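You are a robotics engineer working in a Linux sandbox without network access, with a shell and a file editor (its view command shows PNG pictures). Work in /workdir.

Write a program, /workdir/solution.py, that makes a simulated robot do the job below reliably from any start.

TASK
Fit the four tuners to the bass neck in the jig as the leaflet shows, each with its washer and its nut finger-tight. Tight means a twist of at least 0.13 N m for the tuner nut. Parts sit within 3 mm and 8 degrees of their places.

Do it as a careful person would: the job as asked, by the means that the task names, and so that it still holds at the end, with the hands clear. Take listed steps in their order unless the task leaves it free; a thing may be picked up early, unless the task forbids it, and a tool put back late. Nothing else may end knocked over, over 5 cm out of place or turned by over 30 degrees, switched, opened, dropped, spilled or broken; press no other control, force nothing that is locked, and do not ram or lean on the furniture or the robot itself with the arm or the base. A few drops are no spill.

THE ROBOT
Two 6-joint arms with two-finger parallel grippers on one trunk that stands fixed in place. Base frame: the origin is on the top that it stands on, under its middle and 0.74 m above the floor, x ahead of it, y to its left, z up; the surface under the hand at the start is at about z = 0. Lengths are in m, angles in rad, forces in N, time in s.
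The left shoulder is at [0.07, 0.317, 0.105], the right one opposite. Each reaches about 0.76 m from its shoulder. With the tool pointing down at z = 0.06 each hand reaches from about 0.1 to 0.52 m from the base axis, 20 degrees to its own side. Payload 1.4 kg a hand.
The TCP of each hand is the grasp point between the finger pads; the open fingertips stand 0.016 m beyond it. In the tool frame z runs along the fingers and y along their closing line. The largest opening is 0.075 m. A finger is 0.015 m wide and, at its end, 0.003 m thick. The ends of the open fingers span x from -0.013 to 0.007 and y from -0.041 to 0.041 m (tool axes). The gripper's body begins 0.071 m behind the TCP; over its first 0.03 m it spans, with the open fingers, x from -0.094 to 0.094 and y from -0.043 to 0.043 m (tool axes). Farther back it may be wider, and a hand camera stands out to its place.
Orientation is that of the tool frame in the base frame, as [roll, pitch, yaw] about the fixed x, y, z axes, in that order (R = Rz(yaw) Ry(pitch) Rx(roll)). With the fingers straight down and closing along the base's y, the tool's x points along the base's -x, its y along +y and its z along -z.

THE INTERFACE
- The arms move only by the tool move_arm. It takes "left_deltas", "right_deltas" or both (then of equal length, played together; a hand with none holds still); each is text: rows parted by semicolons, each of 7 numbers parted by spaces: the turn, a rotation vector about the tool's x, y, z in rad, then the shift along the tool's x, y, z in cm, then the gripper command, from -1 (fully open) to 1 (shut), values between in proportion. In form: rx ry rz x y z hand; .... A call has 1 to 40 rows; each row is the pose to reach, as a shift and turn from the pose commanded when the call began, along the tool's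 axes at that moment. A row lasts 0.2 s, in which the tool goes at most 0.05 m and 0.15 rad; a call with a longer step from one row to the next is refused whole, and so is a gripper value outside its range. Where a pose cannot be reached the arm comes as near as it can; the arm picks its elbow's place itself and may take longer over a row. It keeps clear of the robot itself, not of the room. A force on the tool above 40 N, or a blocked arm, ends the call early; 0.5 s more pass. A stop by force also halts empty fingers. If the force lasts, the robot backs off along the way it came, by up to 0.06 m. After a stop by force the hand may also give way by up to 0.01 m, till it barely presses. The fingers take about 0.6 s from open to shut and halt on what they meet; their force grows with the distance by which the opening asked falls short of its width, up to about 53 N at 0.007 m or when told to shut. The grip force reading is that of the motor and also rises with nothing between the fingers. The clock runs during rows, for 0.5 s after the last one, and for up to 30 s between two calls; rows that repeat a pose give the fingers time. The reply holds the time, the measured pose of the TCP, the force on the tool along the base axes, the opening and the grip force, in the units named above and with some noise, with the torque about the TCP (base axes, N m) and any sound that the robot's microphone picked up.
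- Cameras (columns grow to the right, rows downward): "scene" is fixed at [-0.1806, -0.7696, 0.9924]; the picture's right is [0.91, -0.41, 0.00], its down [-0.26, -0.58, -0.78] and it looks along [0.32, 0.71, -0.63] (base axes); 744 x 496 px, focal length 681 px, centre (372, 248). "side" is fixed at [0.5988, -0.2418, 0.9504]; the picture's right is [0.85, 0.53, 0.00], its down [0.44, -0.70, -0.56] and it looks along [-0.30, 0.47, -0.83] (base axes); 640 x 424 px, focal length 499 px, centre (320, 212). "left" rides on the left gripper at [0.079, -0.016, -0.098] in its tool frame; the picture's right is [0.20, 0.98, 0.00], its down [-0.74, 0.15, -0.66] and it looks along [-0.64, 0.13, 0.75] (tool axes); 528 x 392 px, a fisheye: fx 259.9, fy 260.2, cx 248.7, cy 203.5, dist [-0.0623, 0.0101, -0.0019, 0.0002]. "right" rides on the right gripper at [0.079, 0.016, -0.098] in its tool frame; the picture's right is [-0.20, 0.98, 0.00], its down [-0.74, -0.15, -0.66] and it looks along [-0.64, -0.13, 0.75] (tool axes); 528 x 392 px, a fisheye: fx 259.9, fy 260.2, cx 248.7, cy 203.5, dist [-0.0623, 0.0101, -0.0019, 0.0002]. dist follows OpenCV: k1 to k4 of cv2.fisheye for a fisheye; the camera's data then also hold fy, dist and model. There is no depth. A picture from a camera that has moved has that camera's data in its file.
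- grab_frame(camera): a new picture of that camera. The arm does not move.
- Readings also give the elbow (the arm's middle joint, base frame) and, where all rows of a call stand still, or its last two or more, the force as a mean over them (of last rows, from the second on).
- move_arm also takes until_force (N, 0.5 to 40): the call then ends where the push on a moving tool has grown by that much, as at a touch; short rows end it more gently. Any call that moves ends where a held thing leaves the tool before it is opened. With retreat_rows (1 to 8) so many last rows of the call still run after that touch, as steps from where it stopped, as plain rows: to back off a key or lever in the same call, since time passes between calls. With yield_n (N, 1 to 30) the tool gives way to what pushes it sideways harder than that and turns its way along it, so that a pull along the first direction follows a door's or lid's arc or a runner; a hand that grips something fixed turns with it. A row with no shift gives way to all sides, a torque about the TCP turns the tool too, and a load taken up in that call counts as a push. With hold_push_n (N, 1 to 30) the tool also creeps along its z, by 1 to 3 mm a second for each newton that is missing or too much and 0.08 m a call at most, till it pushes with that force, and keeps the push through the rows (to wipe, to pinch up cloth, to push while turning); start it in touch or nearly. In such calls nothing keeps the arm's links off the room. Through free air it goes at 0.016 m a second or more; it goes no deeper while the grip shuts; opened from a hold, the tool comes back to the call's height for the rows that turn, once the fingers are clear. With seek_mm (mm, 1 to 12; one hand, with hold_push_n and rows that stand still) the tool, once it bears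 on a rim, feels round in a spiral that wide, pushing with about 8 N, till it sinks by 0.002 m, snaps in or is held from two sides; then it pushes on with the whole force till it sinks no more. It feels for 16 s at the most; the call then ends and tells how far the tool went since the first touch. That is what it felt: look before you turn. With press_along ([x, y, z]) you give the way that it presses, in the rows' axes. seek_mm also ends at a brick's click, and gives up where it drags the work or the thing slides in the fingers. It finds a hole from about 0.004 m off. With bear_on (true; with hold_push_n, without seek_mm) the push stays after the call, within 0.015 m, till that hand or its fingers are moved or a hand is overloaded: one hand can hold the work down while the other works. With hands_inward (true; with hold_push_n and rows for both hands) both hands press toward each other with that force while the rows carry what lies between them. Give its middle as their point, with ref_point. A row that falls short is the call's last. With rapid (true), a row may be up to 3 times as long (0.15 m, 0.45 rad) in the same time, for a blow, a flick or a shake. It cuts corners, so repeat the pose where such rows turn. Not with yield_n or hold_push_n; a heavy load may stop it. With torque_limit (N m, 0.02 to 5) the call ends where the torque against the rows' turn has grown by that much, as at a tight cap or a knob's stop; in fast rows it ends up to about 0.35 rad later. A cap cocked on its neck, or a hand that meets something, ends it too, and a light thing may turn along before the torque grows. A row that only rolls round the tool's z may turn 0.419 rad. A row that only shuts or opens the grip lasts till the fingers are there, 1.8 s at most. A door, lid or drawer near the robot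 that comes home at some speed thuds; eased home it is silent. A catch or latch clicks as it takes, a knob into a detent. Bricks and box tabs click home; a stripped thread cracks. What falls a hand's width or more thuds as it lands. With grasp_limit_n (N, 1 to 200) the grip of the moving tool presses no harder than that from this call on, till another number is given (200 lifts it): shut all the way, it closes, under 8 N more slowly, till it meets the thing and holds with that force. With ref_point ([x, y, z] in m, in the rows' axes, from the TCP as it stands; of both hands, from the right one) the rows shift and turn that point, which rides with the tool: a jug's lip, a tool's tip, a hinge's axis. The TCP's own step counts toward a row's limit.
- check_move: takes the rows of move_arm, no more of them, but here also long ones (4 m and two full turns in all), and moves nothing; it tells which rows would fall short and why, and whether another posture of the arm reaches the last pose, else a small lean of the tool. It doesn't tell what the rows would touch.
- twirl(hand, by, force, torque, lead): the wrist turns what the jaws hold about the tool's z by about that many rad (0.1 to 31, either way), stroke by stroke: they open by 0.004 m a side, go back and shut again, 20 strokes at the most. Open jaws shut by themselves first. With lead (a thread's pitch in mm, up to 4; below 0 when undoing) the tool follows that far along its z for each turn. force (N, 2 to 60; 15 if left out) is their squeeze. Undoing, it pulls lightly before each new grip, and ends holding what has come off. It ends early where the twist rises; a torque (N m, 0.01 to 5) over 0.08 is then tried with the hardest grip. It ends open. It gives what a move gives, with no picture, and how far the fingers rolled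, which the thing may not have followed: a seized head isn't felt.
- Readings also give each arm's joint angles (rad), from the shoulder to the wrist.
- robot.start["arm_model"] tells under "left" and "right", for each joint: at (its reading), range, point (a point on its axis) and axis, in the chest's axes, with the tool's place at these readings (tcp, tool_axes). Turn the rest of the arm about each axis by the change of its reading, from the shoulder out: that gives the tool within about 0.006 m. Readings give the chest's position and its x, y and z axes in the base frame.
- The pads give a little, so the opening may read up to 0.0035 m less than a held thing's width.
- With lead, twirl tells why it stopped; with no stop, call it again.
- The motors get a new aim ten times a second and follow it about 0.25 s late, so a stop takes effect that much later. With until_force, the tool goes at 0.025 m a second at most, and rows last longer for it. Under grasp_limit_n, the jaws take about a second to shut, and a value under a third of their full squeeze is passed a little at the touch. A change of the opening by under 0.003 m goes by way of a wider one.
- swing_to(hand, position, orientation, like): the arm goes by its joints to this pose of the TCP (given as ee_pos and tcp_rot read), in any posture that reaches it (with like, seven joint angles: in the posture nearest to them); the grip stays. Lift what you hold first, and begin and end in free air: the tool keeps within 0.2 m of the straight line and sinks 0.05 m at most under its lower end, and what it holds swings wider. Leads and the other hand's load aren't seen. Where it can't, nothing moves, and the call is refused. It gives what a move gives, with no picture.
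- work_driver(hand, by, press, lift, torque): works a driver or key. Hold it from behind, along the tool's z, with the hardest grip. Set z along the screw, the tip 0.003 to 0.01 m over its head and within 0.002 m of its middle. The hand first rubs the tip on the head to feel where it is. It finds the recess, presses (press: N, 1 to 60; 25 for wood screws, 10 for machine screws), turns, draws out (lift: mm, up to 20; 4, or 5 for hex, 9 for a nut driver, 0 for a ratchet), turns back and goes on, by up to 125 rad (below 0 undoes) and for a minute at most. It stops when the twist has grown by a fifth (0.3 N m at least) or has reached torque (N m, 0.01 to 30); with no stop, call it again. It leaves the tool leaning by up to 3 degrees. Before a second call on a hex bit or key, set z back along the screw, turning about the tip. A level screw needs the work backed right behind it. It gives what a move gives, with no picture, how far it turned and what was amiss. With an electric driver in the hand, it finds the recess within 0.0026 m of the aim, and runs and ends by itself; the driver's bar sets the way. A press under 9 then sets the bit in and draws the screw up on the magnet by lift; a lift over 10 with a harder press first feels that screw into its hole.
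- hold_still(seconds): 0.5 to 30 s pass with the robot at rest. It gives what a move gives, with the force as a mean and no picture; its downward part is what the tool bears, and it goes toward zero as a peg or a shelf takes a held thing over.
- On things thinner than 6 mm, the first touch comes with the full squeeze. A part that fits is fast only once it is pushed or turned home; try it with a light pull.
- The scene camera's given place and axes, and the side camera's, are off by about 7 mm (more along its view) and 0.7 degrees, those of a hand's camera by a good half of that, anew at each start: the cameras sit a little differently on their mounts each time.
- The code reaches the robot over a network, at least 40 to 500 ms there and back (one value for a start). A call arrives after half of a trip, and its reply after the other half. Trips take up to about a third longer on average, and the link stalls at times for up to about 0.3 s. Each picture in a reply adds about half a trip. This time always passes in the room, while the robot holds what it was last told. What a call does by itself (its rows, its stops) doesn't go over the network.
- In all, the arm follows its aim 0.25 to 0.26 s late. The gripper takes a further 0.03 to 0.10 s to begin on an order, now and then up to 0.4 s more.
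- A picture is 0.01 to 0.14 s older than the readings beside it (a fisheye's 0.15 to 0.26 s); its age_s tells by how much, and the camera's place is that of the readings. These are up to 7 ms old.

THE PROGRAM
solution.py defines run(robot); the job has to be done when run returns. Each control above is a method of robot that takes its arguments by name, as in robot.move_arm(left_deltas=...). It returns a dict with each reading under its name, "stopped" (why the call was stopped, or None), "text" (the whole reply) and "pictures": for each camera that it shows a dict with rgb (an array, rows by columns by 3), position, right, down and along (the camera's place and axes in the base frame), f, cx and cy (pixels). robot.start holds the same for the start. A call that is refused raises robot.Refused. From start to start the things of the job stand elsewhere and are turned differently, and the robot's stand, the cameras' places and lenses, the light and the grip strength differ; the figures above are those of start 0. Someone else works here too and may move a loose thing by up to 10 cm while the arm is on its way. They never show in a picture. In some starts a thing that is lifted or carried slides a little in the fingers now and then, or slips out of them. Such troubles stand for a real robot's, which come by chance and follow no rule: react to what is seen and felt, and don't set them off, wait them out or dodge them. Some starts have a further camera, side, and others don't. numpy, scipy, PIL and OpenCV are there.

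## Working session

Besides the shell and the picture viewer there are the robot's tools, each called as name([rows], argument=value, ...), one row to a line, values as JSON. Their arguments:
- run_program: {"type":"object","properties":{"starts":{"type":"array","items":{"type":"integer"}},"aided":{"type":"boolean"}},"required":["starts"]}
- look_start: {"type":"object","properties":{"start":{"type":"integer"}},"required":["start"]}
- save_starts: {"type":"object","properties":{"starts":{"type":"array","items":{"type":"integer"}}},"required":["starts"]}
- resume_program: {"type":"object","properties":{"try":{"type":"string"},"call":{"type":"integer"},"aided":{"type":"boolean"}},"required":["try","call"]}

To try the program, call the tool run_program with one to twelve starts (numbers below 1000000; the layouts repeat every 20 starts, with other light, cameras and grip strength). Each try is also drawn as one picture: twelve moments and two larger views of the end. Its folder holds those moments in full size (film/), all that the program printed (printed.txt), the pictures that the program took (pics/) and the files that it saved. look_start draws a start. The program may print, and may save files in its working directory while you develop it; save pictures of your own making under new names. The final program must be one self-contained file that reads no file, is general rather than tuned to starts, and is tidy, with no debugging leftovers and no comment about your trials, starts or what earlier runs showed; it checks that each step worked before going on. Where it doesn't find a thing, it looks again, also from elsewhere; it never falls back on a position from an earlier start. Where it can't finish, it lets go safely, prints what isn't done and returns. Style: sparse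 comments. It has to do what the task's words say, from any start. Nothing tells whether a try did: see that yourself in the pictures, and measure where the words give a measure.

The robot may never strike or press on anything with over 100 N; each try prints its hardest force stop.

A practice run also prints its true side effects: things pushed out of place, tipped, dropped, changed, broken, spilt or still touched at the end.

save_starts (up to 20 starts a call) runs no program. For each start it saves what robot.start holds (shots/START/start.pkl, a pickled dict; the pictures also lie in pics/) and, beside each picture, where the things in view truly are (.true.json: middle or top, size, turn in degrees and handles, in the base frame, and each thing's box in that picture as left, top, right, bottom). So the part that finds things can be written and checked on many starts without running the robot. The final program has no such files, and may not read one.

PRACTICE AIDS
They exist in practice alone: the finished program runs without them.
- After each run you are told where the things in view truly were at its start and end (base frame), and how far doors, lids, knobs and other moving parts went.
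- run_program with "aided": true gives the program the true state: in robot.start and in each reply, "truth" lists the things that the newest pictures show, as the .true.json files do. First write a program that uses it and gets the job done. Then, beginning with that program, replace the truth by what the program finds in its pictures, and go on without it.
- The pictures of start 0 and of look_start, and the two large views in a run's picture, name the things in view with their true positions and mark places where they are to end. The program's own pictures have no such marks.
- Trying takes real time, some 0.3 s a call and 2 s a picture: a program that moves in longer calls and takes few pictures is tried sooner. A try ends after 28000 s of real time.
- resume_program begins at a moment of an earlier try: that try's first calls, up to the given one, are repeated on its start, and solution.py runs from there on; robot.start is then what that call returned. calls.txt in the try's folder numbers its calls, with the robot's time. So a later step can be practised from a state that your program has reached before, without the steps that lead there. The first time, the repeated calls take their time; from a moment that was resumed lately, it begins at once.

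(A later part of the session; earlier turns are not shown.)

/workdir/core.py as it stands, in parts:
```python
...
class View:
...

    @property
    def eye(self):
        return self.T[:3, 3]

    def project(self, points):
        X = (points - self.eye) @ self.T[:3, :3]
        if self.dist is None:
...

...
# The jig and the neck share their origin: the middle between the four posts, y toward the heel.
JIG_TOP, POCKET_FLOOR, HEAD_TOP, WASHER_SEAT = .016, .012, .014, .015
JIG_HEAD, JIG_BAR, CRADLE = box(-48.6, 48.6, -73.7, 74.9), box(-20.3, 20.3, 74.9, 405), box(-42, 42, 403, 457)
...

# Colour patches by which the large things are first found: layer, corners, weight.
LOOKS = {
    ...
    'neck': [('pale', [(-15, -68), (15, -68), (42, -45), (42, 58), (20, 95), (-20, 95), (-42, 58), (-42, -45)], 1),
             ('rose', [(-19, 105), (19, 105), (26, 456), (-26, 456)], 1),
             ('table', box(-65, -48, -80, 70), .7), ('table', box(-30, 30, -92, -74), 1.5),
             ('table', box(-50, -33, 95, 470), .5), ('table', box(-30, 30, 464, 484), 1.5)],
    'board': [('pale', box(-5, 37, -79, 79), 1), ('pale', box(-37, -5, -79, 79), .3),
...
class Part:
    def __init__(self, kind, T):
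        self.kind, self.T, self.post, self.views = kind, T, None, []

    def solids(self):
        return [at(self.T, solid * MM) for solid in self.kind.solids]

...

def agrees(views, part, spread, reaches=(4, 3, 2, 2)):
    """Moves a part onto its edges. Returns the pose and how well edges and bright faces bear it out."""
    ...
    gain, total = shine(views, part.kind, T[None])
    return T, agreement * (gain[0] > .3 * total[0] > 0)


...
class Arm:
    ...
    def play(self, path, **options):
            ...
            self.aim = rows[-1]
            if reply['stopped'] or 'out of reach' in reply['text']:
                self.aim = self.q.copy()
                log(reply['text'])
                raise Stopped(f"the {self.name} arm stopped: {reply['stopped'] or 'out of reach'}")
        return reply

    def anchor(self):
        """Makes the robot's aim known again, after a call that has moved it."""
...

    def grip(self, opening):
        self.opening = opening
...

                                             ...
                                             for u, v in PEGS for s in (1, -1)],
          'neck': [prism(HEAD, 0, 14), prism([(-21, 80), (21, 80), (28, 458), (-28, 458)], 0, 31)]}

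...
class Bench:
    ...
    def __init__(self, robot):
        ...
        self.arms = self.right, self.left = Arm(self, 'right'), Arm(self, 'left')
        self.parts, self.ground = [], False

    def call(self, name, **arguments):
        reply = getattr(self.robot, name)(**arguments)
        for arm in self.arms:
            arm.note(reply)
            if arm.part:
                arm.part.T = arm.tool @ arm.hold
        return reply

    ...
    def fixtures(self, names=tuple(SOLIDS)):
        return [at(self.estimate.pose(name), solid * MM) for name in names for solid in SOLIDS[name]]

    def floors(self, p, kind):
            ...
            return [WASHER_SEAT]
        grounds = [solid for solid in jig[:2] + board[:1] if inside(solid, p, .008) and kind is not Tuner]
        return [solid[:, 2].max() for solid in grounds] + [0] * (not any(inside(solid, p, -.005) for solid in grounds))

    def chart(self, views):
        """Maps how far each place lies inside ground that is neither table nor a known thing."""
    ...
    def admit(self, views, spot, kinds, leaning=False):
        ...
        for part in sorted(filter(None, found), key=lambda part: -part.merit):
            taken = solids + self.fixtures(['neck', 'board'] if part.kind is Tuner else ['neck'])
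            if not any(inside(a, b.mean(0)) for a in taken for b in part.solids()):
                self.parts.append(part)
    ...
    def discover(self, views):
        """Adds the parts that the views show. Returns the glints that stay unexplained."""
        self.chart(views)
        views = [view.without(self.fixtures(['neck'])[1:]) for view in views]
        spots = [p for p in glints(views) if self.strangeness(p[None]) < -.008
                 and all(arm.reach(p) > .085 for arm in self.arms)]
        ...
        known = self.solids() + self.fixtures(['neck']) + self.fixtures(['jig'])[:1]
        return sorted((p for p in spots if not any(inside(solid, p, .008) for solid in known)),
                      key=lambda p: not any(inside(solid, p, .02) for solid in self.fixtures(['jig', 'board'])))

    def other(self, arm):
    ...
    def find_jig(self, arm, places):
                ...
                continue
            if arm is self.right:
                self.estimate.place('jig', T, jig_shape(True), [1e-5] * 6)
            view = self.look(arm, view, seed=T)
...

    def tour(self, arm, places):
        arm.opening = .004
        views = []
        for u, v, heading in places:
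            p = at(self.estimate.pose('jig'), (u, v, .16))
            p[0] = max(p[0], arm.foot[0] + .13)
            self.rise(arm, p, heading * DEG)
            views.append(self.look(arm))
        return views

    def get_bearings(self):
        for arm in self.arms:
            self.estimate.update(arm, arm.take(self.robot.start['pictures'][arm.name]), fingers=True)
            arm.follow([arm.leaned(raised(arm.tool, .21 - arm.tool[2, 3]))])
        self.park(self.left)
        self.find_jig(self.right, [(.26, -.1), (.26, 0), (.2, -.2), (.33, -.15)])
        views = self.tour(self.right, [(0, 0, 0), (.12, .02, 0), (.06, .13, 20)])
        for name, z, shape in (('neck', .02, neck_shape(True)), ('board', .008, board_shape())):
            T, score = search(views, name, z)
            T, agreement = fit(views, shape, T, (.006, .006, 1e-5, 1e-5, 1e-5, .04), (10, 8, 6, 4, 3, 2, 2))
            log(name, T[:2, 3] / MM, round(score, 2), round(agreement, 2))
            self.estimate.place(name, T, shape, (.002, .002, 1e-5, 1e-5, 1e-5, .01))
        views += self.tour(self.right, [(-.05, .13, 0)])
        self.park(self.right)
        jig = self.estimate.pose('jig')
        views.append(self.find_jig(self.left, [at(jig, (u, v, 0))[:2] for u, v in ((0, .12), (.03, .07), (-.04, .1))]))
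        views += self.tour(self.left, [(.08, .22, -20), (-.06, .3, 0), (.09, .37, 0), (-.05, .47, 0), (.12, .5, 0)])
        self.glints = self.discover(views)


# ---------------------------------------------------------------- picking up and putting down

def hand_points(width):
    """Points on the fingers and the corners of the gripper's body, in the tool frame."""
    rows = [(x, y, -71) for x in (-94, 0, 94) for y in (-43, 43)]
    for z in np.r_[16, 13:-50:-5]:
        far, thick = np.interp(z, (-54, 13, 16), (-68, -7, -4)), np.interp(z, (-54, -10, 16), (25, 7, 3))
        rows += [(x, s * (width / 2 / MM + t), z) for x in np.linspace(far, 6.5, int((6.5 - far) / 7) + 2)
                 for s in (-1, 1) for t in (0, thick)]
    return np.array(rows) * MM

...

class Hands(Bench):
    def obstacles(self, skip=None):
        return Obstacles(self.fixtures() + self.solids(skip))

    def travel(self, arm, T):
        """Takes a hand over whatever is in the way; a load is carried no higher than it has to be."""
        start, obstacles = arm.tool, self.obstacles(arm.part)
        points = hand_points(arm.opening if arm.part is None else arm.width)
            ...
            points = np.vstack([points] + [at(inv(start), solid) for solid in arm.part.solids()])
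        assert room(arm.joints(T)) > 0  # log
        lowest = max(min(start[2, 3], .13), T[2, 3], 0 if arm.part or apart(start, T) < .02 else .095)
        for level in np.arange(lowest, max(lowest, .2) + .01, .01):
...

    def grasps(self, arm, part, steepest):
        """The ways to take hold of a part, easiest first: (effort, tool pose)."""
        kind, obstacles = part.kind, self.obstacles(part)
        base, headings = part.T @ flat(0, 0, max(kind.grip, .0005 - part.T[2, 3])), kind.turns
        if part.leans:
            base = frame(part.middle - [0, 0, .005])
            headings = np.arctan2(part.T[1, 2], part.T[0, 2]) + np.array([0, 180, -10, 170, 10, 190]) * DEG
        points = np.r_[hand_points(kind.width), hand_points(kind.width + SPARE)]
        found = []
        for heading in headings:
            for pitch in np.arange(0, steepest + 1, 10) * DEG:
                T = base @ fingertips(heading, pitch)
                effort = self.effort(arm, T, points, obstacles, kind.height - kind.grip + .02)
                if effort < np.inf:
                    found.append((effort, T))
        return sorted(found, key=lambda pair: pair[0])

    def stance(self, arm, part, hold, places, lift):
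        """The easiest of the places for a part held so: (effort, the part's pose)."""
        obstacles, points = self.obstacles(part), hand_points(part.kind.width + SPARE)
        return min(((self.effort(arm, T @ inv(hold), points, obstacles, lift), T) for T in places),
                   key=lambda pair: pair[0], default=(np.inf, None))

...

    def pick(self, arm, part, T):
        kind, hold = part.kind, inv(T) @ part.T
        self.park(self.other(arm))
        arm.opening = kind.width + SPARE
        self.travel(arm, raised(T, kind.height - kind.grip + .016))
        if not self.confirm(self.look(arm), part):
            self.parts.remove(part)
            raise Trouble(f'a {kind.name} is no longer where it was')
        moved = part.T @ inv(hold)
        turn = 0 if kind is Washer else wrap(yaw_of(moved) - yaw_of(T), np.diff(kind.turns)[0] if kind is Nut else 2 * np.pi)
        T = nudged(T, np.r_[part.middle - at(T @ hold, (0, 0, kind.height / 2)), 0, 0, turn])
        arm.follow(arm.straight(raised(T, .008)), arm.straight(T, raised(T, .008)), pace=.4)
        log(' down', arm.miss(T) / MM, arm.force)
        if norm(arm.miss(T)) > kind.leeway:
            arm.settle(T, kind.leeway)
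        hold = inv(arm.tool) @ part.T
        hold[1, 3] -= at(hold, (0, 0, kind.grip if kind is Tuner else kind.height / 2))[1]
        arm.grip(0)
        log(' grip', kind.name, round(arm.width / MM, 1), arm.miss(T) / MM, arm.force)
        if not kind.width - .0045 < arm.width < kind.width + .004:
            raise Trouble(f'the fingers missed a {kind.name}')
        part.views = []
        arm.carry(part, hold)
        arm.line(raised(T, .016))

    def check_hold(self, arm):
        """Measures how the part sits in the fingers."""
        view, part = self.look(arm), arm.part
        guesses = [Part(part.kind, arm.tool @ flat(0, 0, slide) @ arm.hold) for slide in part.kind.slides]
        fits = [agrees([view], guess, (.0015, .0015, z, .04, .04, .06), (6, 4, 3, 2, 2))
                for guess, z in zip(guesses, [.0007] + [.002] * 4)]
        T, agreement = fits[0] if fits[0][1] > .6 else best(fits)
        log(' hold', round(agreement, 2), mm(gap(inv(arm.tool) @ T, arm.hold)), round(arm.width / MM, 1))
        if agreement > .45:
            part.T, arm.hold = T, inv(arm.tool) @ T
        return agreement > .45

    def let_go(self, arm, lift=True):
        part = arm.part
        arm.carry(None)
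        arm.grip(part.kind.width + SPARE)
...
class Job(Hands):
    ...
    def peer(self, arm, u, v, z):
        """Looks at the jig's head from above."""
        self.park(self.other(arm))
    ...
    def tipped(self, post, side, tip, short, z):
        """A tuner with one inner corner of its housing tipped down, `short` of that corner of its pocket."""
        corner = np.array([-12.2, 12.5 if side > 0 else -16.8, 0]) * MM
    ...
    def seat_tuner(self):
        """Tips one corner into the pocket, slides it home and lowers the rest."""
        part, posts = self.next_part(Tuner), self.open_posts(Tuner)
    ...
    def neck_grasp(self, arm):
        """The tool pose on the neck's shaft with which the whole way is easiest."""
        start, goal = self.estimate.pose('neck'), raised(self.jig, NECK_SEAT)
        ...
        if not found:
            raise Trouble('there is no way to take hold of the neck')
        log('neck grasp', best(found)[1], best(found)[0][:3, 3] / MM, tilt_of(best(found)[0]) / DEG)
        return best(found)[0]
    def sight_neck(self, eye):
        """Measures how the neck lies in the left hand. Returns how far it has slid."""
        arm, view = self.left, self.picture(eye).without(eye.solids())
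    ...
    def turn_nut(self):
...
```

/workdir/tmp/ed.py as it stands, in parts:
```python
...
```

View /workdir/v/a.png

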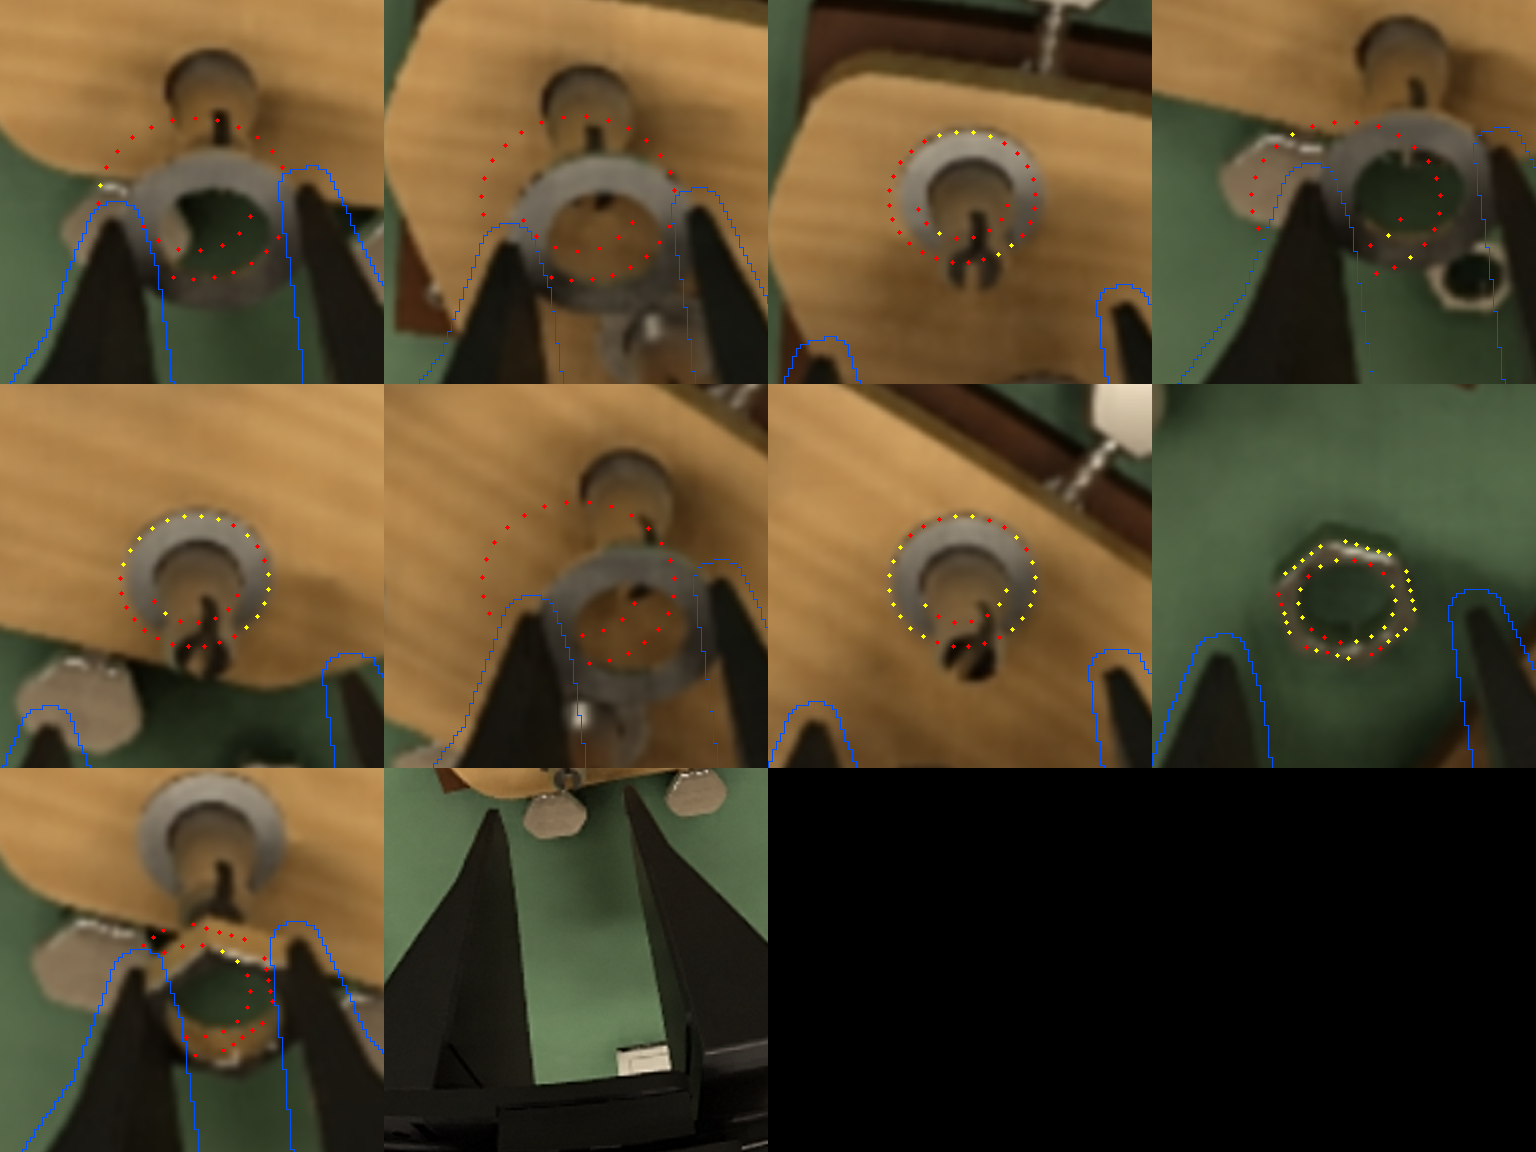

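```bash
cd /workdir && cat > tmp/e2.py <<'E'
import sys; sys.path.insert(0,'/workdir/tmp')
from ed import *
between('b_view.py','JIG_TOP, POCKET_FLOOR','# Colour patches','''POCKET_FLOOR, HEAD_TOP, WASHER_SEAT = .012, .014, .015
JIG_HEAD, JIG_BAR, CRADLE = box(-48.1, 48.1, -73, 74.1), box(-20.1, 20.1, 74.1, 401), box(-42, 42, 399, 453)
HEAD = np.array([(-43.6, -60.4), (-37.6, -67.3), (-12.9, -74.2), (38.6, -51.5), (43.8, -42.6), (42.2, 58.4),
                 (24.2, 81.2), (-24.2, 81.2), (-41.9, 52.5)])
BOARD = box(-37.9, 37.9, -80, 80)
HOLES = [(s * 24, v + s * 11) for v in (-29, 29) for s in (1, -1)]
PEGS = [(-19, v) for v in (-60, -20, 20, 60)]


def jig_shape():
    rows = [outline(JIG_HEAD, 16, (14, 22, 0, 22), TABLE, FAR, trim=.04),
            outline(JIG_HEAD, 0, (14, 22, 0, 22), TABLE, NEAR, trim=.04, weight=.3)]
    for s in (-1, 1):
        for z, bar, facing, weight in ((16, 9.2, FAR, 1), (0, 0, NEAR, .3)):
            rows += [edge([s * 24, 74.1, z], [s * 48.1, 74.1, z], 3, TABLE, facing, [0, 1, 0], weight),
                     edge([s * 20.1, 85, bar], [s * 20.1, 381, bar], 40, TABLE, facing, [s, 0, 0], weight, 0)]
        for v in (-29, 29):
            arrow = [(s * 38.2, v - s * 6.5), (s * 47.1, v), (s * 38.2, v + s * 6.5)]
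            rows.append(outline(arrow, 16, (4, 4, 5), BRIGHT, trim=.15))
    return np.vstack(rows)


def neck_shape(holes):
    rows = [circle(x, y, 14, 7.5, 12, PALE, inward=True) for x, y in HOLES if holes]
    rows.append(outline(HEAD, 14, (0, 5, 10, 0, 16, 5, 0, 6, 16), PALE, FAR, trim=.12))
    rows.append(edge([-22, 453.5, 28], [22, 453.5, 28], 6, TABLE, FAR, [0, 1, 0]))
    frets = 101.2 + 534.3 * (1 - 2 ** (-np.arange(20) / 12))
    for s in (-1, 1):
        rows.append(edge([s * 20.2, 101.2, 28], [s * 27.3, 453.5, 28], 45, TABLE, FAR, [s, 0, 0], trim=.02))
        rows += [edge([-20, v + s * 1.5, 28.5], [20, v + s * 1.5, 28.5], 4, BRIGHT, out=[0, s, 0], weight=FINE)
                 for v in frets[1:19]]
    rows += [circle(0, frets[k - 1:k + 1].mean(), 28, 2.75, 8, BRIGHT) for k in (3, 5, 7, 9, 15, 17)]
    return np.vstack(rows)


def board_shape():
    return np.r_[outline(BOARD, 7.7, (10, 20, 10, 20), TABLE, FAR, trim=.04),
                 outline(BOARD, 0, (10, 20, 10, 20), TABLE, NEAR, trim=.04, weight=.3)]


''')
sub('b_view.py',("(26, 456), (-26, 456)","(26, 452), (-26, 452)"),("box(-30, 30, 464, 484)","box(-30, 30, 460, 480)"))
sub('b_wparts.py',
("self.kind, self.T, self.post, self.views = kind, T, None, []","self.kind, self.T, self.post, self.views, self.doubts = kind, T, None, [], 0"),
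("def agrees(views, part, spread, reaches=(4, 3, 2, 2)):","def agrees(views, part, spread, reaches=(4, 3, 2, 2), lit=True):"),
("return T, agreement * (gain[0] > .3 * total[0] > 0)","return T, agreement * (not lit or gain[0] > .3 * total[0] > 0)"))
sub('d_arm.py',
("""            if reply['stopped'] or 'out of reach' in reply['text']:
                self.aim = self.q.copy()
                log(reply['text'])
""","""            if reply['stopped'] or 'out of reach' in reply['text']:
                self.aim = self.q.copy()
                log(reply['text'].split('\\n')[-1], reply['stopped'], self.force)
"""),
("""    def solids(self):
        return [at(self.tool, solid)""","""    @property
    def holds(self):
        return self.part is not None and self.width > .45 * self.part.kind.width

    def solids(self):
        return [at(self.tool, solid)"""))
between('d_arm.py','    def anchor(self):','    def grip(self','')

# ---- bench
sub('e_bench.py',("(28, 458), (-28, 458)","(28, 454), (-28, 454)"),
("self.parts, self.ground = [], False","self.parts, self.ground, self.neck_on = [], False, False\n        self.hints, self.glints, self.surveys = [], [], 0"),
("""        reply = getattr(self.robot, name)(**arguments)
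""","""        try:
            reply = getattr(self.robot, name)(**arguments)
        except self.robot.Refused as refusal:
            raise Trouble(f'a move was refused: {refusal}') from None
"""),
("for name in names for solid in SOLIDS[name]]","for name in names for solid in SOLIDS[name]\n                if self.estimate.marks[name].origin is not None]"),
("jig_shape(True)","jig_shape()"),
("            if arm is self.right:\n                self.estimate.place('jig'","            if self.estimate.marks['jig'].origin is None:\n                self.estimate.place('jig'"))
between('e_bench.py','        grounds = [solid for solid in jig[:2]','    def chart','''        if kind is Tuner:
            return [0] + [solid[:, 2].max() for solid in jig[:1] if inside(solid, p, .03)]
        grounds = jig[:2] + board[:1] + self.fixtures(['neck'])[:self.neck_on]
        under = max((solid[:, 2].max() for solid in grounds if inside(solid, p, -.005)), default=0)
        return {max(solid[:, 2].max(), under) for solid in grounds if inside(solid, p, .008)} | {under}

''')
sub('e_bench.py',
("""            taken = solids + self.fixtures(['neck', 'board'] if part.kind is Tuner else ['neck'])
""","""            taken = solids + self.fixtures(['neck', 'board'] if part.kind is Tuner else ['neck'])[self.neck_on:]
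"""),
("""        \"\"\"Adds the parts that the views show. Returns the glints that stay unexplained.\"\"\"
        self.chart(views)
        views = [view.without(self.fixtures(['neck'])[1:]) for view in views]
""","""        \"\"\"Brings the list of parts up to date, and notes the glints that stay unexplained.\"\"\"
        self.chart(views)
        views = [view.without(self.fixtures(['neck'])[1:]) for view in views]
        self.parts = [part for part in self.parts if part.post is not None or not vanished(views, part)]
"""),
("""        return sorted((p for p in spots if not any(inside(solid, p, .008) for solid in known)),
                      key=lambda p: not any(inside(solid, p, .02) for solid in self.fixtures(['jig', 'board'])))
""","""        self.glints = sorted((p for p in spots if not any(inside(solid, p, .008) for solid in known)),
                             key=lambda p: not any(inside(solid, p, .02) for solid in self.fixtures()))

    def lose(self, part):
        self.parts.remove(part)
        self.hints.append(part.middle)
"""))
sub('b_wparts.py',("def agrees(","""def vanished(views, part):
    points = at(part.T, part.kind.faces[:, :3])
    return any(sample(view.table, view.project(points)).mean() > .85 for view in nearest(views, part.middle, 1))


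def agrees("""))
between('e_bench.py','    def tour(self',None,'''    def tour(self, arm, places):
        """Pictures from places over the jig; each survey takes them a little elsewhere."""
        arm.opening = .004
        aside, views = .025 * self.surveys % .07 * np.array([np.cos(2 * self.surveys), np.sin(2 * self.surveys), 0]), []
        for u, v, heading in places:
            p = at(self.estimate.pose('jig'), (u, v, .16)) + aside
            p[0] = max(p[0], arm.foot[0] + .13)
            self.rise(arm, p, heading * DEG)
            views.append(self.look(arm))
        return views

    def locate(self, views):
        """Finds the neck and the peg board, unless their places are known."""
        for name, z, shape in (('neck', .02, neck_shape(True)), ('board', .008, board_shape())):
            if self.estimate.marks[name].shape is None:
                guess, reaches = search(views, name, z)[0], (10, 8, 6, 4, 3, 2, 2)
                T, agreement = fit(views, shape, guess, (.006, .006, 1e-5, 1e-5, 1e-5, .04), reaches)
                spread = .002, .002, 1e-5, 1e-5, 1e-5, .01
                log(name, T[:2, 3] / MM, round(agreement, 2))
                if agreement < .45 and name == 'neck':
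                    T, agreement = best(fit(views, shape, raised(guess, z), (.01, .01, .01, .06, .15, .04), reaches)
                                        for z in (.01, .025, .04, .055))
                    spread = .002, .002, .002, .01, .02, .01
                    log(name, 'raised', T[:3, 3] / MM, round(agreement, 2))
                if agreement > .45:
                    self.estimate.place(name, T, shape, spread)

    def survey(self):
        """Both hands look over the whole bench."""
        marks, first = self.estimate.marks, self.ground is False
        self.park(self.left)
        if first:
            self.find_jig(self.right, [(.26, -.1), (.26, 0), (.2, -.2), (.33, -.15)])
        marks['board'].shape = None
        if not self.neck_on:
            marks['neck'].shape = None
        views = self.tour(self.right, [(0, 0, 0), (.12, .02, 0), (.06, .13, 20)])
        self.locate(views)
        views += self.tour(self.right, [(-.05, .13, 0)])
        self.park(self.right)
        if first:
            places = at(self.estimate.pose('jig'), [(0, .12, 0), (.03, .07, 0), (-.04, .1, 0)])
            views.append(self.find_jig(self.left, places[:, :2]))
        views += self.tour(self.left, [(.08, .22, -20), (-.06, .3, 0), (.09, .37, 0), (-.05, .47, 0), (.12, .5, 0)])
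        self.locate(views)
        self.surveys += 1
        if marks['neck'].shape is None or marks['board'].origin is None:
            raise Trouble('the neck or the peg board is not to be seen')
        self.discover(views)

    def wake(self):
        for arm in self.arms:
            self.estimate.update(arm, arm.take(self.robot.start['pictures'][arm.name]), fingers=True)
            arm.follow([arm.leaned(raised(arm.tool, .21 - arm.tool[2, 3]))])
''')

# ---- hands
between('f_hands.py','    def grasps(self','    def stance(self','''    def grasps(self, arm, part, steepest):
        """The ways to take hold of a part, easiest first: (effort, tool pose)."""
        kind, obstacles = part.kind, self.obstacles(part)
        bases = [(0, part.T @ flat(0, 0, kind.grip)), (.2, part.T @ flat(0, 0, .0005))][:1 + (kind.grip < 0)]
        headings = kind.turns
        if part.leans:
            way = np.arctan2(part.T[1, 2], part.T[0, 2])
            bases = [(100 * abs(x) + 150 * (z + .005), flat(*part.middle, way) @ flat(x, 0, z))
                     for x in (0, .003, .006) for z in (-.005, -.002, .001)]
            headings = np.array([0, 180, -15, 165, 15, 195]) * DEG
        points = np.r_[hand_points(kind.width), hand_points(kind.width + SPARE)]
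        found = []
        for cost, base in bases:
            for heading in headings:
                for pitch in np.arange(0, steepest + 1, 10) * DEG:
                    T = base @ fingertips(heading, pitch)
                    effort = self.effort(arm, T, points, obstacles, kind.height - kind.grip + .02)
                    if effort < np.inf:
                        found.append((cost + effort, T))
        return sorted(found, key=lambda pair: pair[0])

''')
between('f_hands.py','    def pick(self',None,'''    def pick(self, arm, part, T):
        kind, hold = part.kind, inv(T) @ part.T
        self.park(self.other(arm))
        arm.opening = kind.width + SPARE
        top = max(solid[:, 2].max() for solid in part.solids())
        self.travel(arm, raised(T, top + .016 - at(T, TIP)[2]))
        if not self.confirm(self.look(arm), part):
            self.lose(part)
            raise Trouble(f'a {kind.name} is no longer where it was')
        turn = wrap(yaw_of(part.T @ inv(hold)) - yaw_of(T), 60 * DEG if kind is Nut else 360 * DEG)
        T = nudged(T, np.r_[part.middle - at(T @ hold, (0, 0, kind.height / 2)),
                            0, 0, 0 if kind is Washer or part.leans else turn])
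        arm.follow(arm.straight(raised(T, .008)), arm.straight(T, raised(T, .008)), pace=.4)
        log(' down', arm.miss(T) / MM, arm.force)
        if norm(arm.miss(T)) > kind.leeway:
            arm.settle(T, kind.leeway)
        hold = inv(arm.tool) @ part.T
        hold[1, 3] -= at(hold, (0, 0, kind.grip if kind is Tuner else kind.height / 2))[1]
        arm.grip(0)
        log(' grip', kind.name, round(arm.width / MM, 1), arm.miss(T) / MM, arm.force)
        if not kind.width - .0045 < arm.width < kind.width + .004:
            self.lose(part)
            raise Trouble(f'the fingers missed a {kind.name}')
        part.views = []
        arm.carry(part, hold)
        arm.line(raised(T, .018))
        self.check_hold(arm)

    def check_hold(self, arm):
        """Measures how the part sits in the fingers; whether it was made out."""
        view, part = self.look(arm), arm.part
        if not arm.holds:
            raise Trouble(f'a {part.kind.name} has slipped out')
        guesses = [Part(part.kind, arm.tool @ flat(0, 0, slide) @ arm.hold) for slide in part.kind.slides]
        fits = [agrees([view], guess, (.0015, .0015, z, .04, .04, .06), (6, 4, 3, 2, 2), part.kind is Tuner)
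                for guess, z in zip(guesses, [.0007] + [.002] * 4)]
        T, agreement = fits[0] if fits[0][1] > .6 else best(fits)
        log(' hold', round(agreement, 2), mm(gap(inv(arm.tool) @ T, arm.hold)), round(arm.width / MM, 1))
        if agreement > .45:
            part.T, arm.hold = T, inv(arm.tool) @ T
        return agreement > .45

    def let_go(self, arm):
        part = arm.part
        arm.carry(None)
        arm.grip(part.kind.width + SPARE)
        return part

    def withdraw(self, arm, z):
        """Draws the fingertips straight up to a level."""
        if at(arm.tool, TIP)[2] < z:
            arm.line(arm.leaned(raised(arm.tool, z - at(arm.tool, TIP)[2])), .6)

    def pocket(self, post):
        u, v = HOLES[post]
        return self.estimate.pose('jig') @ flat(u * MM, v * MM, POCKET_FLOOR, 0 if u > 0 else np.pi)

    def reserved(self):
        """The room that the neck and its tuners take up in the jig."""
        return ([at(self.estimate.pose('jig'), solid * MM) for solid in SOLIDS['neck']]
                + [solid for post in range(4) for solid in Part(Tuner, self.pocket(post)).solids()])

    def free_spots(self, part):
        """Clear places on the table within easy reach of the fitting arm, nearest to the part first."""
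        grid = np.mgrid[.13:.46:.01, -.3:.56:.01, 0:1].reshape(3, -1).T
        reach = self.fitter.reach(grid)
        grid = grid[(reach > .2) & (reach < .41) & (self.strangeness(grid) < -.045)]
        solids = self.fixtures() + self.solids(part) + self.reserved()
        clear = Obstacles([solid + [0, 0, 1] for solid in solids]).distances(grid + [0, 0, .5])
        grid, clear = grid[clear > .034], clear[clear > .034]
        return grid[np.argsort(norm(grid - part.T[:3, 3]) - 4 * np.minimum(clear, .05))]

    def resting_place(self, arm, part, hold, spots):
        """The pose in which a part held so can be laid down on one of the spots; None if there is none."""
        obstacles, lying = self.obstacles(part), part.T
        axis = np.cross(lying[:3, 2] * np.sign(lying[2, 2]), UP)
        lying = frame(turn=axis / (norm(axis) + 1e-9) * min(tilt_of(lying), 35 * DEG)) @ frame(-lying[:3, 3]) @ lying
        points = np.vstack(Part(part.kind, lying).solids())
        lowest = min(points[:, 2].min(), at(lying @ inv(hold), hand_points(part.kind.width))[:, 2].min() - .001)
        for p in spots[arm.reach(spots) < .48][:40]:
            turns = [flat(*p[:2], -lowest, yaw) for yaw in np.arange(0, 360, 20) * DEG]
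            places = [turn @ lying for turn in turns if obstacles.clearance(at(turn, points) + [0, 0, .004]) > .01]
            effort, place = self.stance(arm, part, hold, places, .03)
            if effort < 3 * tilt_of(lying @ inv(hold)) + 1:
                return place

    def put_aside(self, arm):
        part = arm.part
        place = self.resting_place(arm, part, arm.hold, self.free_spots(part))
        if place is None:
            raise Trouble(f'there is no room for a {part.kind.name}')
        log(' to', place[:3, 3] / MM)
        self.travel(arm, raised(place, .022) @ inv(arm.hold))
        if part.kind is Tuner:
            self.check_hold(arm)
        target = place @ inv(arm.hold)
        arm.line(target, .25)
        log(' put', arm.miss(target) / MM, arm.force)
        if abs(arm.miss(target)[2]) > .0015:
            arm.settle(target, .002, tries=1)
        self.let_go(arm)
        part.T = flat(*part.middle[:2], 0, yaw_of(part.T))
        self.withdraw(arm, max(part.kind.height, .02) + .016)

    def shift(self, part):
        """Lays a part flat on a clear place within easy reach of the fitting arm; whether there was a way."""
        options = [(effort + .3 * (arm is not self.fitter), arm, T) for arm in self.arms
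                   for effort, T in self.grasps(arm, part, 40)[:3]]
        spots = self.free_spots(part)
        for effort, arm, T in sorted(options, key=lambda option: option[0]):
            if self.resting_place(arm, part, inv(T) @ part.T, spots) is not None:
                log('shift', part.kind.name, arm.name, round(effort, 2), part.T[:3, 3] / MM, round(tilt_of(part.T) / DEG), round(tilt_of(T) / DEG))
                self.pick(arm, part, T)
                self.put_aside(arm)
                return True
        return False

    def fetch(self, parts, places, steepest, lift):
        """Picks one of the parts up in a hand that can set it at one of the places. Returns the hand."""
        for part in parts:
            for _ in range(3):
                choice = (np.inf,)
                for arm in self.arms:
                    near = arm is self.fitter or arm.reach(places[0][:3, 3]) < .38
                    for effort, T in self.grasps(arm, part, steepest) if near and not part.leans else ():
                        if effort >= choice[0]:
                            break
                        total = effort + self.stance(arm, part, inv(T) @ part.T, places, lift)[0]
                        choice = min(choice, (total, arm, T), key=lambda option: option[0])
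                if choice[0] < 2.5:
                    total, arm, T = choice
                    log('fetch', part.kind.name, arm.name, round(total, 2), part.T[:3, 3] / MM, round(tilt_of(T) / DEG))
                    self.pick(arm, part, T)
                    return arm
                if not self.shift(part):
                    break
        raise Trouble('no part that is needed can be picked up')

    def look_round(self, p, level):
        """Pictures of a place from three sides, from no lower than `level`."""
        arm = min(self.arms, key=lambda arm: abs(arm.reach(p) - .3))
        self.park(self.other(arm))
        arm.opening = .004
        obstacles, points, views = self.obstacles(), hand_points(.004), []
        for turn in np.array([-50, 0, 50]) * DEG:
            way = arm.outward(p)
            spot = arm.foot + at(flat(0, 0, 0, way), (np.clip(arm.reach(p), .16, .5), 0, 0))
            for z in np.arange(level, .17, .01):
                T = arm.leaned(flat(*spot[:2], z, way + turn) @ down((.01, 0, 0)))
                if obstacles.clearance(at(T, points) - [0, 0, .008]) > .012 and self.strangeness(at(T, points)).max() < z - .05:
                    break
            self.travel(arm, T)
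            views.append(self.look(arm))
        return views
''')
sub('f_hands.py',("""class Hands(Bench):
""","""class Hands(Bench):
    @property
    def fitter(self):
        \"\"\"The arm that is best placed for the jig's head.\"\"\"
        return min(self.arms, key=lambda arm: abs(arm.reach(self.estimate.pose('jig')[:3, 3]) - .27))

"""),("        assert room(arm.joints(T)) > 0  # log\n",""))
E
python tmp/e2.py && cat > src/g_job.py <<'E'
# ---------------------------------------------------------------- the job

NECK_SEAT, OVER_POSTS, BALANCE = .024, .088, .198
TURN = 2 * np.pi
NUT_TURNS, NUT_TWIST = 6, .22  # from the top of the thread to the washer; N m beyond the wrist's friction


class Neck:
    name, width, weight, solids = 'neck', .049, 2.8, SOLIDS['neck']


class Job(Hands):
    def __init__(self, robot):
        super().__init__(robot)
        self.checked, self.searched, self.reseats, self.tight = False, None, 0, set()

    @property
    def jig(self):
        return self.estimate.pose('jig')

    def fitted(self, kind):
        return [part for part in self.parts if part.kind is kind and part.post is not None]

    def open_posts(self, kind):
        return sorted({0, 1, 2, 3} - {part.post for part in self.fitted(kind)})

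    def loose(self, kind):
        return sorted((part for part in self.parts if part.kind is kind and part.post is None),
                      key=lambda part: apart(part.T, self.jig))

    def missing(self):
        return [kind for kind in (Tuner, Washer, Nut) if len(self.loose(kind)) < len(self.open_posts(kind))]

    def peer(self, arm, u, v, z):
        """Looks at the jig's head from above."""
        self.park(self.other(arm))
        arm.opening = .004
        self.rise(arm, at(self.jig, (u, v, z)), yaw_of(self.jig))
        return self.look(arm)

    # ------------------------------------------------------------ finding and tidying

    def inspect_glints(self):
        for spot in self.glints[:4]:
            if Nut in self.missing():
                log('inspect', spot / MM)
                self.admit(self.look_round(spot, .05), spot, [Nut], leaning=True)

    def seek(self):
        """Looks for missing parts: where they were lost, at odd glints, and then everywhere."""
        while self.hints:
            log('seek', self.hints[-1] / MM)
            self.discover(self.look_round(self.hints.pop(), .13))
        self.inspect_glints()
        if self.missing():
            self.survey()
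            self.inspect_glints()
        self.searched = self.undone()

    def tidy(self):
        """Moves a nut or washer from where the neck or a key is going to cover it; whether it did."""
        return any(self.shift(part) for part in self.loose(Nut) + self.loose(Washer)
                   if any(inside(solid, part.middle, .028) for solid in self.reserved())
                   and abs(part.T[2, 3] - WASHER_SEAT) > .0005)

    # ------------------------------------------------------------ tuners

    def tipped(self, post, side, tip, short, z):
        """A tuner with one inner corner of its housing tipped down, `short` of that corner of its pocket."""
        corner = np.array([-12.2, 12.5 if side > 0 else -16.8, 0]) * MM
        turn = np.array([-6 * side, -7, 0]) * DEG * tip
        return self.pocket(post) @ frame(corner + [short, -side * short, z], turn) @ frame(-corner)

    def seat_tuner(self):
        """Tips one corner into the pocket, slides it home and lowers the rest."""
        posts, self.checked = self.open_posts(Tuner), False
        arm = self.fetch(self.loose(Tuner), [self.pocket(post) for post in posts], 10, .03)
        part = arm.part
        post, side = min(((post, side) for post in posts for side in (-1, 1)), key=lambda way: sum(
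            self.stance(arm, part, arm.hold, [T], .03)[0] for T in (self.pocket(way[0]), self.tipped(*way, 1, .0025, .002))))
        self.travel(arm, self.tipped(post, side, 1, .0025, .024) @ inv(arm.hold))
        if not self.check_hold(arm) and not part.doubts:
            part.doubts += 1
            raise Trouble('a tuner sits oddly in the fingers')
        inward, grasp = self.pocket(post)[:3, :3] @ (-1, side, 0), inv(arm.hold)
        arm.settle(self.tipped(post, side, 1, .0025, .007) @ grasp, .0012, arm.hold[:3, 3])
        for tip, short, z, sideways, downward in ((1, .0025, .001, 0, 1.5), (1, -.0007, .001, 2.5, 2), (0, -.0007, 0, 2.5, 3)):
            arm.line(self.tipped(post, side, tip, short, z) @ grasp, .2, sideways * inward - downward * UP)
        arm.shake(arm.aim_for(arm.joints(self.pocket(post) @ grasp), -2 * UP), .6, 8)
        log(' home', post, mm(gap(inv(self.pocket(post)) @ part.T, np.eye(4))), arm.force)
        self.let_go(arm)
        part.T, part.post = self.pocket(post), post
        self.withdraw(arm, .082)

    def check_tuners(self):
        views = [self.peer(self.right, .005, v, .13) for v in (-.06, .05)]
        for part in self.fitted(Tuner):
            pocket, seen = self.pocket(part.post), [view.without(self.solids(part)) for view in views]
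            guesses = [pocket] + [pocket @ frame((-y / 50, x / 50, .002), (x, y, 0)) for x, y, _ in ring(.13, 8)]
            fits = [agrees(seen, Part(Tuner, T), (.001, .001, .001, .03, .03, .04), (5, 4, 3, 2, 2, 2)) for T in guesses]
            T, agreement = best(fits)
            log(' tuner', part.post, round(fits[0][1], 2), mm(gap(inv(pocket) @ fits[0][0], np.eye(4))), round(agreement, 2), mm(gap(inv(pocket) @ T, np.eye(4))))
            if agreement < .25:
                self.lose(part)
            elif fits[0][1] < max(.5, agreement - .15) and self.reseats < 4:
                part.T, part.post, part.views = T, None, seen
                self.reseats += 1
        self.checked = not self.open_posts(Tuner)

    # ------------------------------------------------------------ the neck

    def neck_grasp(self, arm):
        """The tool pose on the neck's shaft with which the whole way is easiest."""
        start, goal = self.estimate.pose('neck'), raised(self.jig, NECK_SEAT)
        way = start, raised(start, .055), raised(self.jig, OVER_POSTS), goal
        obstacles, points = Obstacles(self.fixtures(['jig', 'board']) + self.solids()), hand_points(Neck.width + SPARE)
        found = []
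        for shift in (0, -.01, .01, -.02, .02):
            for pitch in np.arange(0, 46, 5) * DEG:
                grasp = flat(0, BALANCE + shift, .004) @ fingertips(-np.pi / 2, pitch)
                slack = min(room(arm.joints(T @ grasp)) for T in way)
                if slack > .05 and min(obstacles.clearance(at(T @ grasp, points)) for T in (start, goal)) > .002:
                    found.append((grasp, -2 * pitch - 40 * abs(shift) - 6 * max(.2 - slack, 0)))
        if not found:
            raise Trouble('there is no way to take hold of the neck')
        log('neck grasp', best(found)[1], best(found)[0][:3, 3] / MM, tilt_of(best(found)[0]) / DEG)
        return best(found)[0]

    def confirm_neck(self, arm):
        view = self.look(arm)
        shaft = at(self.estimate.pose('neck'), [(u, v, .028) for u in (-.012, .012) for v in np.arange(.12, .24, .005)])
        there = (sample(view.table, view.project(shaft)) * view.sees(shaft)).mean() < .2
        if 'neck' not in view.agreed and (view.agreed or not there):
            self.estimate.marks['neck'].shape = None
            raise Trouble('the neck is no longer where it was')

    def sight_neck(self, eye):
        """Measures how the neck lies in the left hand. Returns how far it has slid."""
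        arm, view = self.left, self.picture(eye).without(eye.solids())
        guess, fits = arm.tool @ arm.hold, []
        for slide in (0, .007, .014, .021, -.007):
            fits.append(fit([view], neck_shape(True), raised(guess, -slide), (.005, .005, .01, .05, .03, .03),
                            (10, 8, 6, 4, 3, 2, 2)))
            if fits[-1][1] > .7:
                break
        T, agreement = best(fits)
        log(' neck', eye.name, round(agreement, 2), mm(gap(T @ flat(0, BALANCE), guess @ flat(0, BALANCE))),
            'on jig', mm(gap(inv(self.jig) @ T, np.eye(4))), arm.force)
        if agreement < .4 or not arm.holds:
            raise Trouble('the neck is not seen in the hand')
        arm.part.T, arm.hold = T, inv(arm.tool) @ T
        return norm(at(T, (0, BALANCE, 0)) - at(guess, (0, BALANCE, 0)))

    def lift_neck(self):
        """Takes the neck at its balance, and again if it slides."""
        arm = self.left
        grasp = self.neck_grasp(arm)
        arm.opening = Neck.width + SPARE
        self.travel(arm, raised(self.estimate.pose('neck') @ grasp, .09))
        self.look(arm)
        arm.line(raised(self.estimate.pose('neck') @ grasp, .045))
        for _ in range(4):
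            self.confirm_neck(arm)
            T = self.estimate.pose('neck') @ grasp
            arm.line(raised(T, .008))
            arm.settle(T, .002)
            self.look(arm)
            neck = Part(Neck, self.estimate.pose('neck'))
            hold = inv(arm.tool) @ neck.T
            arm.grip(0)
            log(' grip', arm.width / MM, arm.miss(T) / MM, arm.force)
            arm.carry(neck, hold)
            arm.line(raised(T, .025), .3)
            if self.sight_neck(arm) < .005:
                return
            arm.line(self.estimate.pose('neck') @ inv(arm.hold), .3)
            self.let_go(arm)
            self.estimate.place('neck', self.estimate.pose('neck'), neck_shape(True), (.003, .003, 1e-5, 1e-5, 1e-5, .02))
            self.withdraw(arm, .045)
        raise Trouble('the neck keeps sliding in the fingers')

    def return_neck(self):
        arm, home = self.left, self.estimate.pose('neck')
        if apart(arm.part.T, home) > .02:
            arm.line(raised(arm.tool, OVER_POSTS - arm.part.T[2, 3]), .25)
            arm.line(self.jig @ flat(.11, 0, OVER_POSTS) @ inv(arm.hold))
            arm.line(raised(home, .055) @ inv(arm.hold))
        arm.line(home @ inv(arm.hold), .3)
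        self.let_go(arm)

    def lower_neck(self, level, within, tries):
        """Steers the headstock to a level on the posts, under the eye of the right hand."""
        arm, goal = self.left, raised(self.jig, level)
        log('level', level)
        for _ in range(tries):
            arm.settle(goal @ inv(arm.hold), within, arm.hold[:3, 3], 2)
            self.sight_neck(self.right)
            if norm(gap(arm.part.T, goal)[:3] * [1, 1, .4]) < within:
                break
        if arm.part.T[2, 3] > level + .006:
            raise Trouble('the headstock has caught on a tuner')

    def fit_neck(self):
        arm, jig = self.left, self.jig
        self.peer(self.right, .035, -.01, .15)
        self.lift_neck()
        for places in ((raised(arm.part.T, .03), jig @ flat(.11, 0, .055)),
                       (jig @ flat(.11, 0, OVER_POSTS), raised(jig, OVER_POSTS))):
            up, over = (T @ inv(arm.hold) for T in places)
            arm.follow(arm.straight(up), arm.straight(over, up), pace=.4)
            self.sight_neck(arm)
        self.sight_neck(self.right)
        for stage in ((.072, .001, 4), (.06, .002, 1), (.051, .001, 2), (.042, .002, 2), (.032, .002, 2), (.022, .002, 2)):
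            self.lower_neck(*stage)
        self.let_go(arm)
        self.estimate.place('neck', raised(jig, NECK_SEAT), neck_shape(False), (.001, .001, .001, .01, .01, .005))
        self.estimate.marks['jig'].shape, self.neck_on = None, True
        self.withdraw(arm, .075)
        views = [self.peer(self.right, .01, v, .13) for v in (.06, -.05)]
        miss = gap(self.estimate.pose('neck'), raised(jig, NECK_SEAT))
        log(' neck at', mm(miss))
        if not any('neck' in view.agreed for view in views) or norm(miss[:3]) > .0045:
            self.estimate.marks['jig'].shape, self.estimate.marks['neck'].shape = jig_shape(), None
            self.neck_on = self.checked = False
            raise Trouble('the neck does not lie in the jig')

    # ------------------------------------------------------------ washers and nuts

    def on_post(self, post, z, yaw=0.):
        """The pose on a post at a height over the headstock."""
        return self.estimate.pose('neck') @ flat(*np.array(HOLES[post]) * MM, HEAD_TOP + z, yaw)

    def thread_on(self, kind, steepest, z, push):
        """Brings a washer or a nut down a free post to a height."""
        post = self.open_posts(kind)[0]
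        places = [self.on_post(post, .005, yaw) for yaw in np.arange(0, 360, 15) * DEG]
        arm = self.fetch(self.loose(kind), places, steepest, .045)
        part = arm.part
        yaw = yaw_of(inv(self.on_post(post, 0)) @ self.stance(arm, part, arm.hold, places, .045)[1])
        self.travel(arm, self.on_post(post, .04, yaw) @ inv(arm.hold))
        self.look(arm)
        grasp, point = inv(arm.hold), arm.hold[:3, 3]
        arm.settle(self.on_post(post, .034, yaw) @ grasp, .0012, point)
        arm.line(self.on_post(post, .016, yaw) @ grasp, .25)
        log(' post', post, mm(gap(part.T, self.on_post(post, .016, yaw))), arm.force)
        arm.settle(self.on_post(post, .013, yaw) @ grasp, .0007, point)
        arm.shake(arm.aim_for(arm.joints(self.on_post(post, z, yaw) @ grasp), -push * UP))
        log(' down', mm(gap(part.T, self.on_post(post, 0, yaw))), arm.force)
        if not arm.holds or part.T[2, 3] > self.on_post(post, z + .006)[2, 3]:
            raise Trouble(f'a {kind.name} has not gone down its post')
        return arm, part, post

    def fit_washer(self):
        arm, washer, post = self.thread_on(Washer, 10, .005, 0)
        self.let_go(arm)
        self.withdraw(arm, .082)
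        washer.T, washer.post = self.on_post(post, 0), post
        for look in (lambda: self.look(arm), lambda: self.peer(arm, *np.array(HOLES[post]) * MM + (0, .03), .11)):
            view = look().without([at(washer.T, prism(polygon(5.5, 8), 0, 28) * MM)])
            face = at(washer.T, ring(.0102, 24, .002))
            bare = sample(view.wood, view.project(face))[view.sees(face)]
            log(' washer', post, len(bare), round(float(bare.mean()), 2))
            if len(bare) > 4 and bare.mean() < .5:
                return
        self.lose(washer)
        raise Trouble('a washer is not on its post')

    def start_nut(self):
        arm, nut, post = self.thread_on(Nut, 0, .008, 3)
        arm.carry(None)
        nut.post, nut.arm, nut.turned = post, arm, 0

    def astride(self, post, z, *headings):
        """Upright tool poses round a post, from one heading to another."""
        count = int(np.ptp(headings) / .15) + 1
        return [self.on_post(post, z) @ fingertips(h, 0) for h in np.linspace(headings[-1], headings[0], count, False)][::-1]

    def wrist_span(self, arm, post):
        """The headings between which the hand can turn round a post."""
        ends = [wrap(arm.outward(self.on_post(post, 0)[:3, 3]) - yaw_of(self.on_post(post, 0)))] * 2
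        for i, step in enumerate((-DEG, DEG)):
            while room(arm.joints(self.astride(post, .005, ends[i] + step)[0])) > .07:
                ends[i] += step
        return ends

    def tighten_nut(self):
        """Runs a nut down its thread in long strokes, then creeps on until it resists enough."""
        nut = next(nut for nut in self.fitted(Nut) if nut.post not in self.tight)
        arm, post, sixth, low = nut.arm, nut.post, TURN / 6, .0045
        (last, first), drags, creep = self.wrist_span(arm, post), [.05], 0

        def tips():
            return inv(self.on_post(post, 0)) @ arm.tool @ frame(TIP) @ FLIP

        heading = yaw_of(tips())
        if arm.opening > 0:
            heading, arm.opening = last + nut.heading % sixth, Nut.width + .014
            self.travel(arm, self.astride(post, .04, heading)[0])
            self.look(arm)
            arm.line(self.astride(post, low, heading)[0])
        while nut.turned < (NUT_TURNS + 4) * TURN:
            if heading < last + 5 * DEG or arm.opening > 0:
                arm.grip(Nut.width + .014)
                start, heading = heading, heading + (first - heading) // sixth * sixth
                arm.follow(self.astride(post, low, start, heading))
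                arm.grip(0)
                if arm.width < Nut.width - .004:
                    self.lose(nut)
                    raise Trouble('a nut is not on its post')
            goal, limit = (heading - 4 * DEG, {}) if creep else (last, {'torque_limit': .15})
            try:
                arm.follow(self.astride(post, max(tips()[2, 3], low - .001), heading, goal), push=-2 * UP, **limit)
                drags += [] if creep else [arm.twist]
            except Stopped as stop:
                if 'torque' not in str(stop):
                    raise
                goal, creep = heading + wrap(yaw_of(tips()) - heading + 2.5) - 2.5, 6
            nut.turned += heading - goal
            heading, nut.heading = goal, goal - last
            twist = arm.twist - np.median(drags)
            log(' turn', round(nut.turned / TURN, 2), tips()[:3, 3] / MM, arm.force, arm.twist, round(arm.width / MM, 1))
            if twist > NUT_TWIST and creep:
                break
            creep = 5 if twist > .08 else max(creep - 1, 0)
        arm.grip(Nut.width + .014)
        self.withdraw(arm, .082)
        nut.T = self.on_post(post, Washer.height)
        if not (NUT_TURNS - 1.5) * TURN < nut.turned < (NUT_TURNS + 4) * TURN:
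            raise Trouble('a nut does not run down its thread')
        self.tight.add(post)

    # ------------------------------------------------------------ one step after another

    def undone(self):
        counts = {'tuners to seat': len(self.open_posts(Tuner)), 'neck to fit': int(not self.neck_on),
                  'washers to put on': len(self.open_posts(Washer)), 'nuts to tighten': 4 - len(self.tight)}
        return ', '.join(f'{count} {what}' for what, count in counts.items() if count)

    def next_step(self):
        if self.ground is False or self.estimate.marks['neck'].shape is None:
            return self.survey
        if len(self.fitted(Nut)) > len(self.tight):
            return self.tighten_nut
        if self.missing() and self.searched != self.undone():
            return self.seek
        if self.neck_on:
            return self.fit_washer if self.open_posts(Washer) else self.start_nut
        if self.tidy():
            return lambda: None
        if self.open_posts(Tuner):
            return self.seat_tuner
        return self.fit_neck if self.checked else self.check_tuners

    def recover(self):
        """Lays down what the hands hold and draws them back."""
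        self.searched = None
        for arm in self.arms:
            part = arm.part
            if part and part.kind is Neck:
                self.estimate.marks['neck'].shape, self.checked = None, False
            if arm.holds:
                self.return_neck() if part.kind is Neck else self.put_aside(arm)
            elif part:
                arm.carry(None)
                if part.kind is not Neck:
                    self.lose(part)
            if arm.opening == 0:
                arm.grip(min(arm.width + SPARE, OPEN))
            self.withdraw(arm, .09)

    def work(self):
        troubles, troubled = 0, False
        while troubled or (self.undone() and troubles < 12):
            try:
                step = self.recover if troubled else self.next_step()
                step()
                troubled = False
                mark(self, step.__name__)
                log('parts', *(f'{p.kind.name[0]}{"" if p.post is None else p.post}{(p.middle / MM).round().astype(int)}' for p in self.parts if p.post is None)) if step.__name__ in ('survey', 'seek') else 0  # log
            except Trouble as trouble:
                print(f'Trouble: {trouble}.')
                troubles += 1
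                troubled = troubles < 15
        for arm in self.arms:
            self.park(arm)
        print(f'Not done: {self.undone()}.' if self.undone() else 'All four tuners are fitted.')


def run(robot):
    job = Job(robot)
    job.wake()
    job.work()
E
python build.py dev && python -c "import core" && (python -m pyflakes core.py 2>/dev/null || true)
```

```text
(no output)
```

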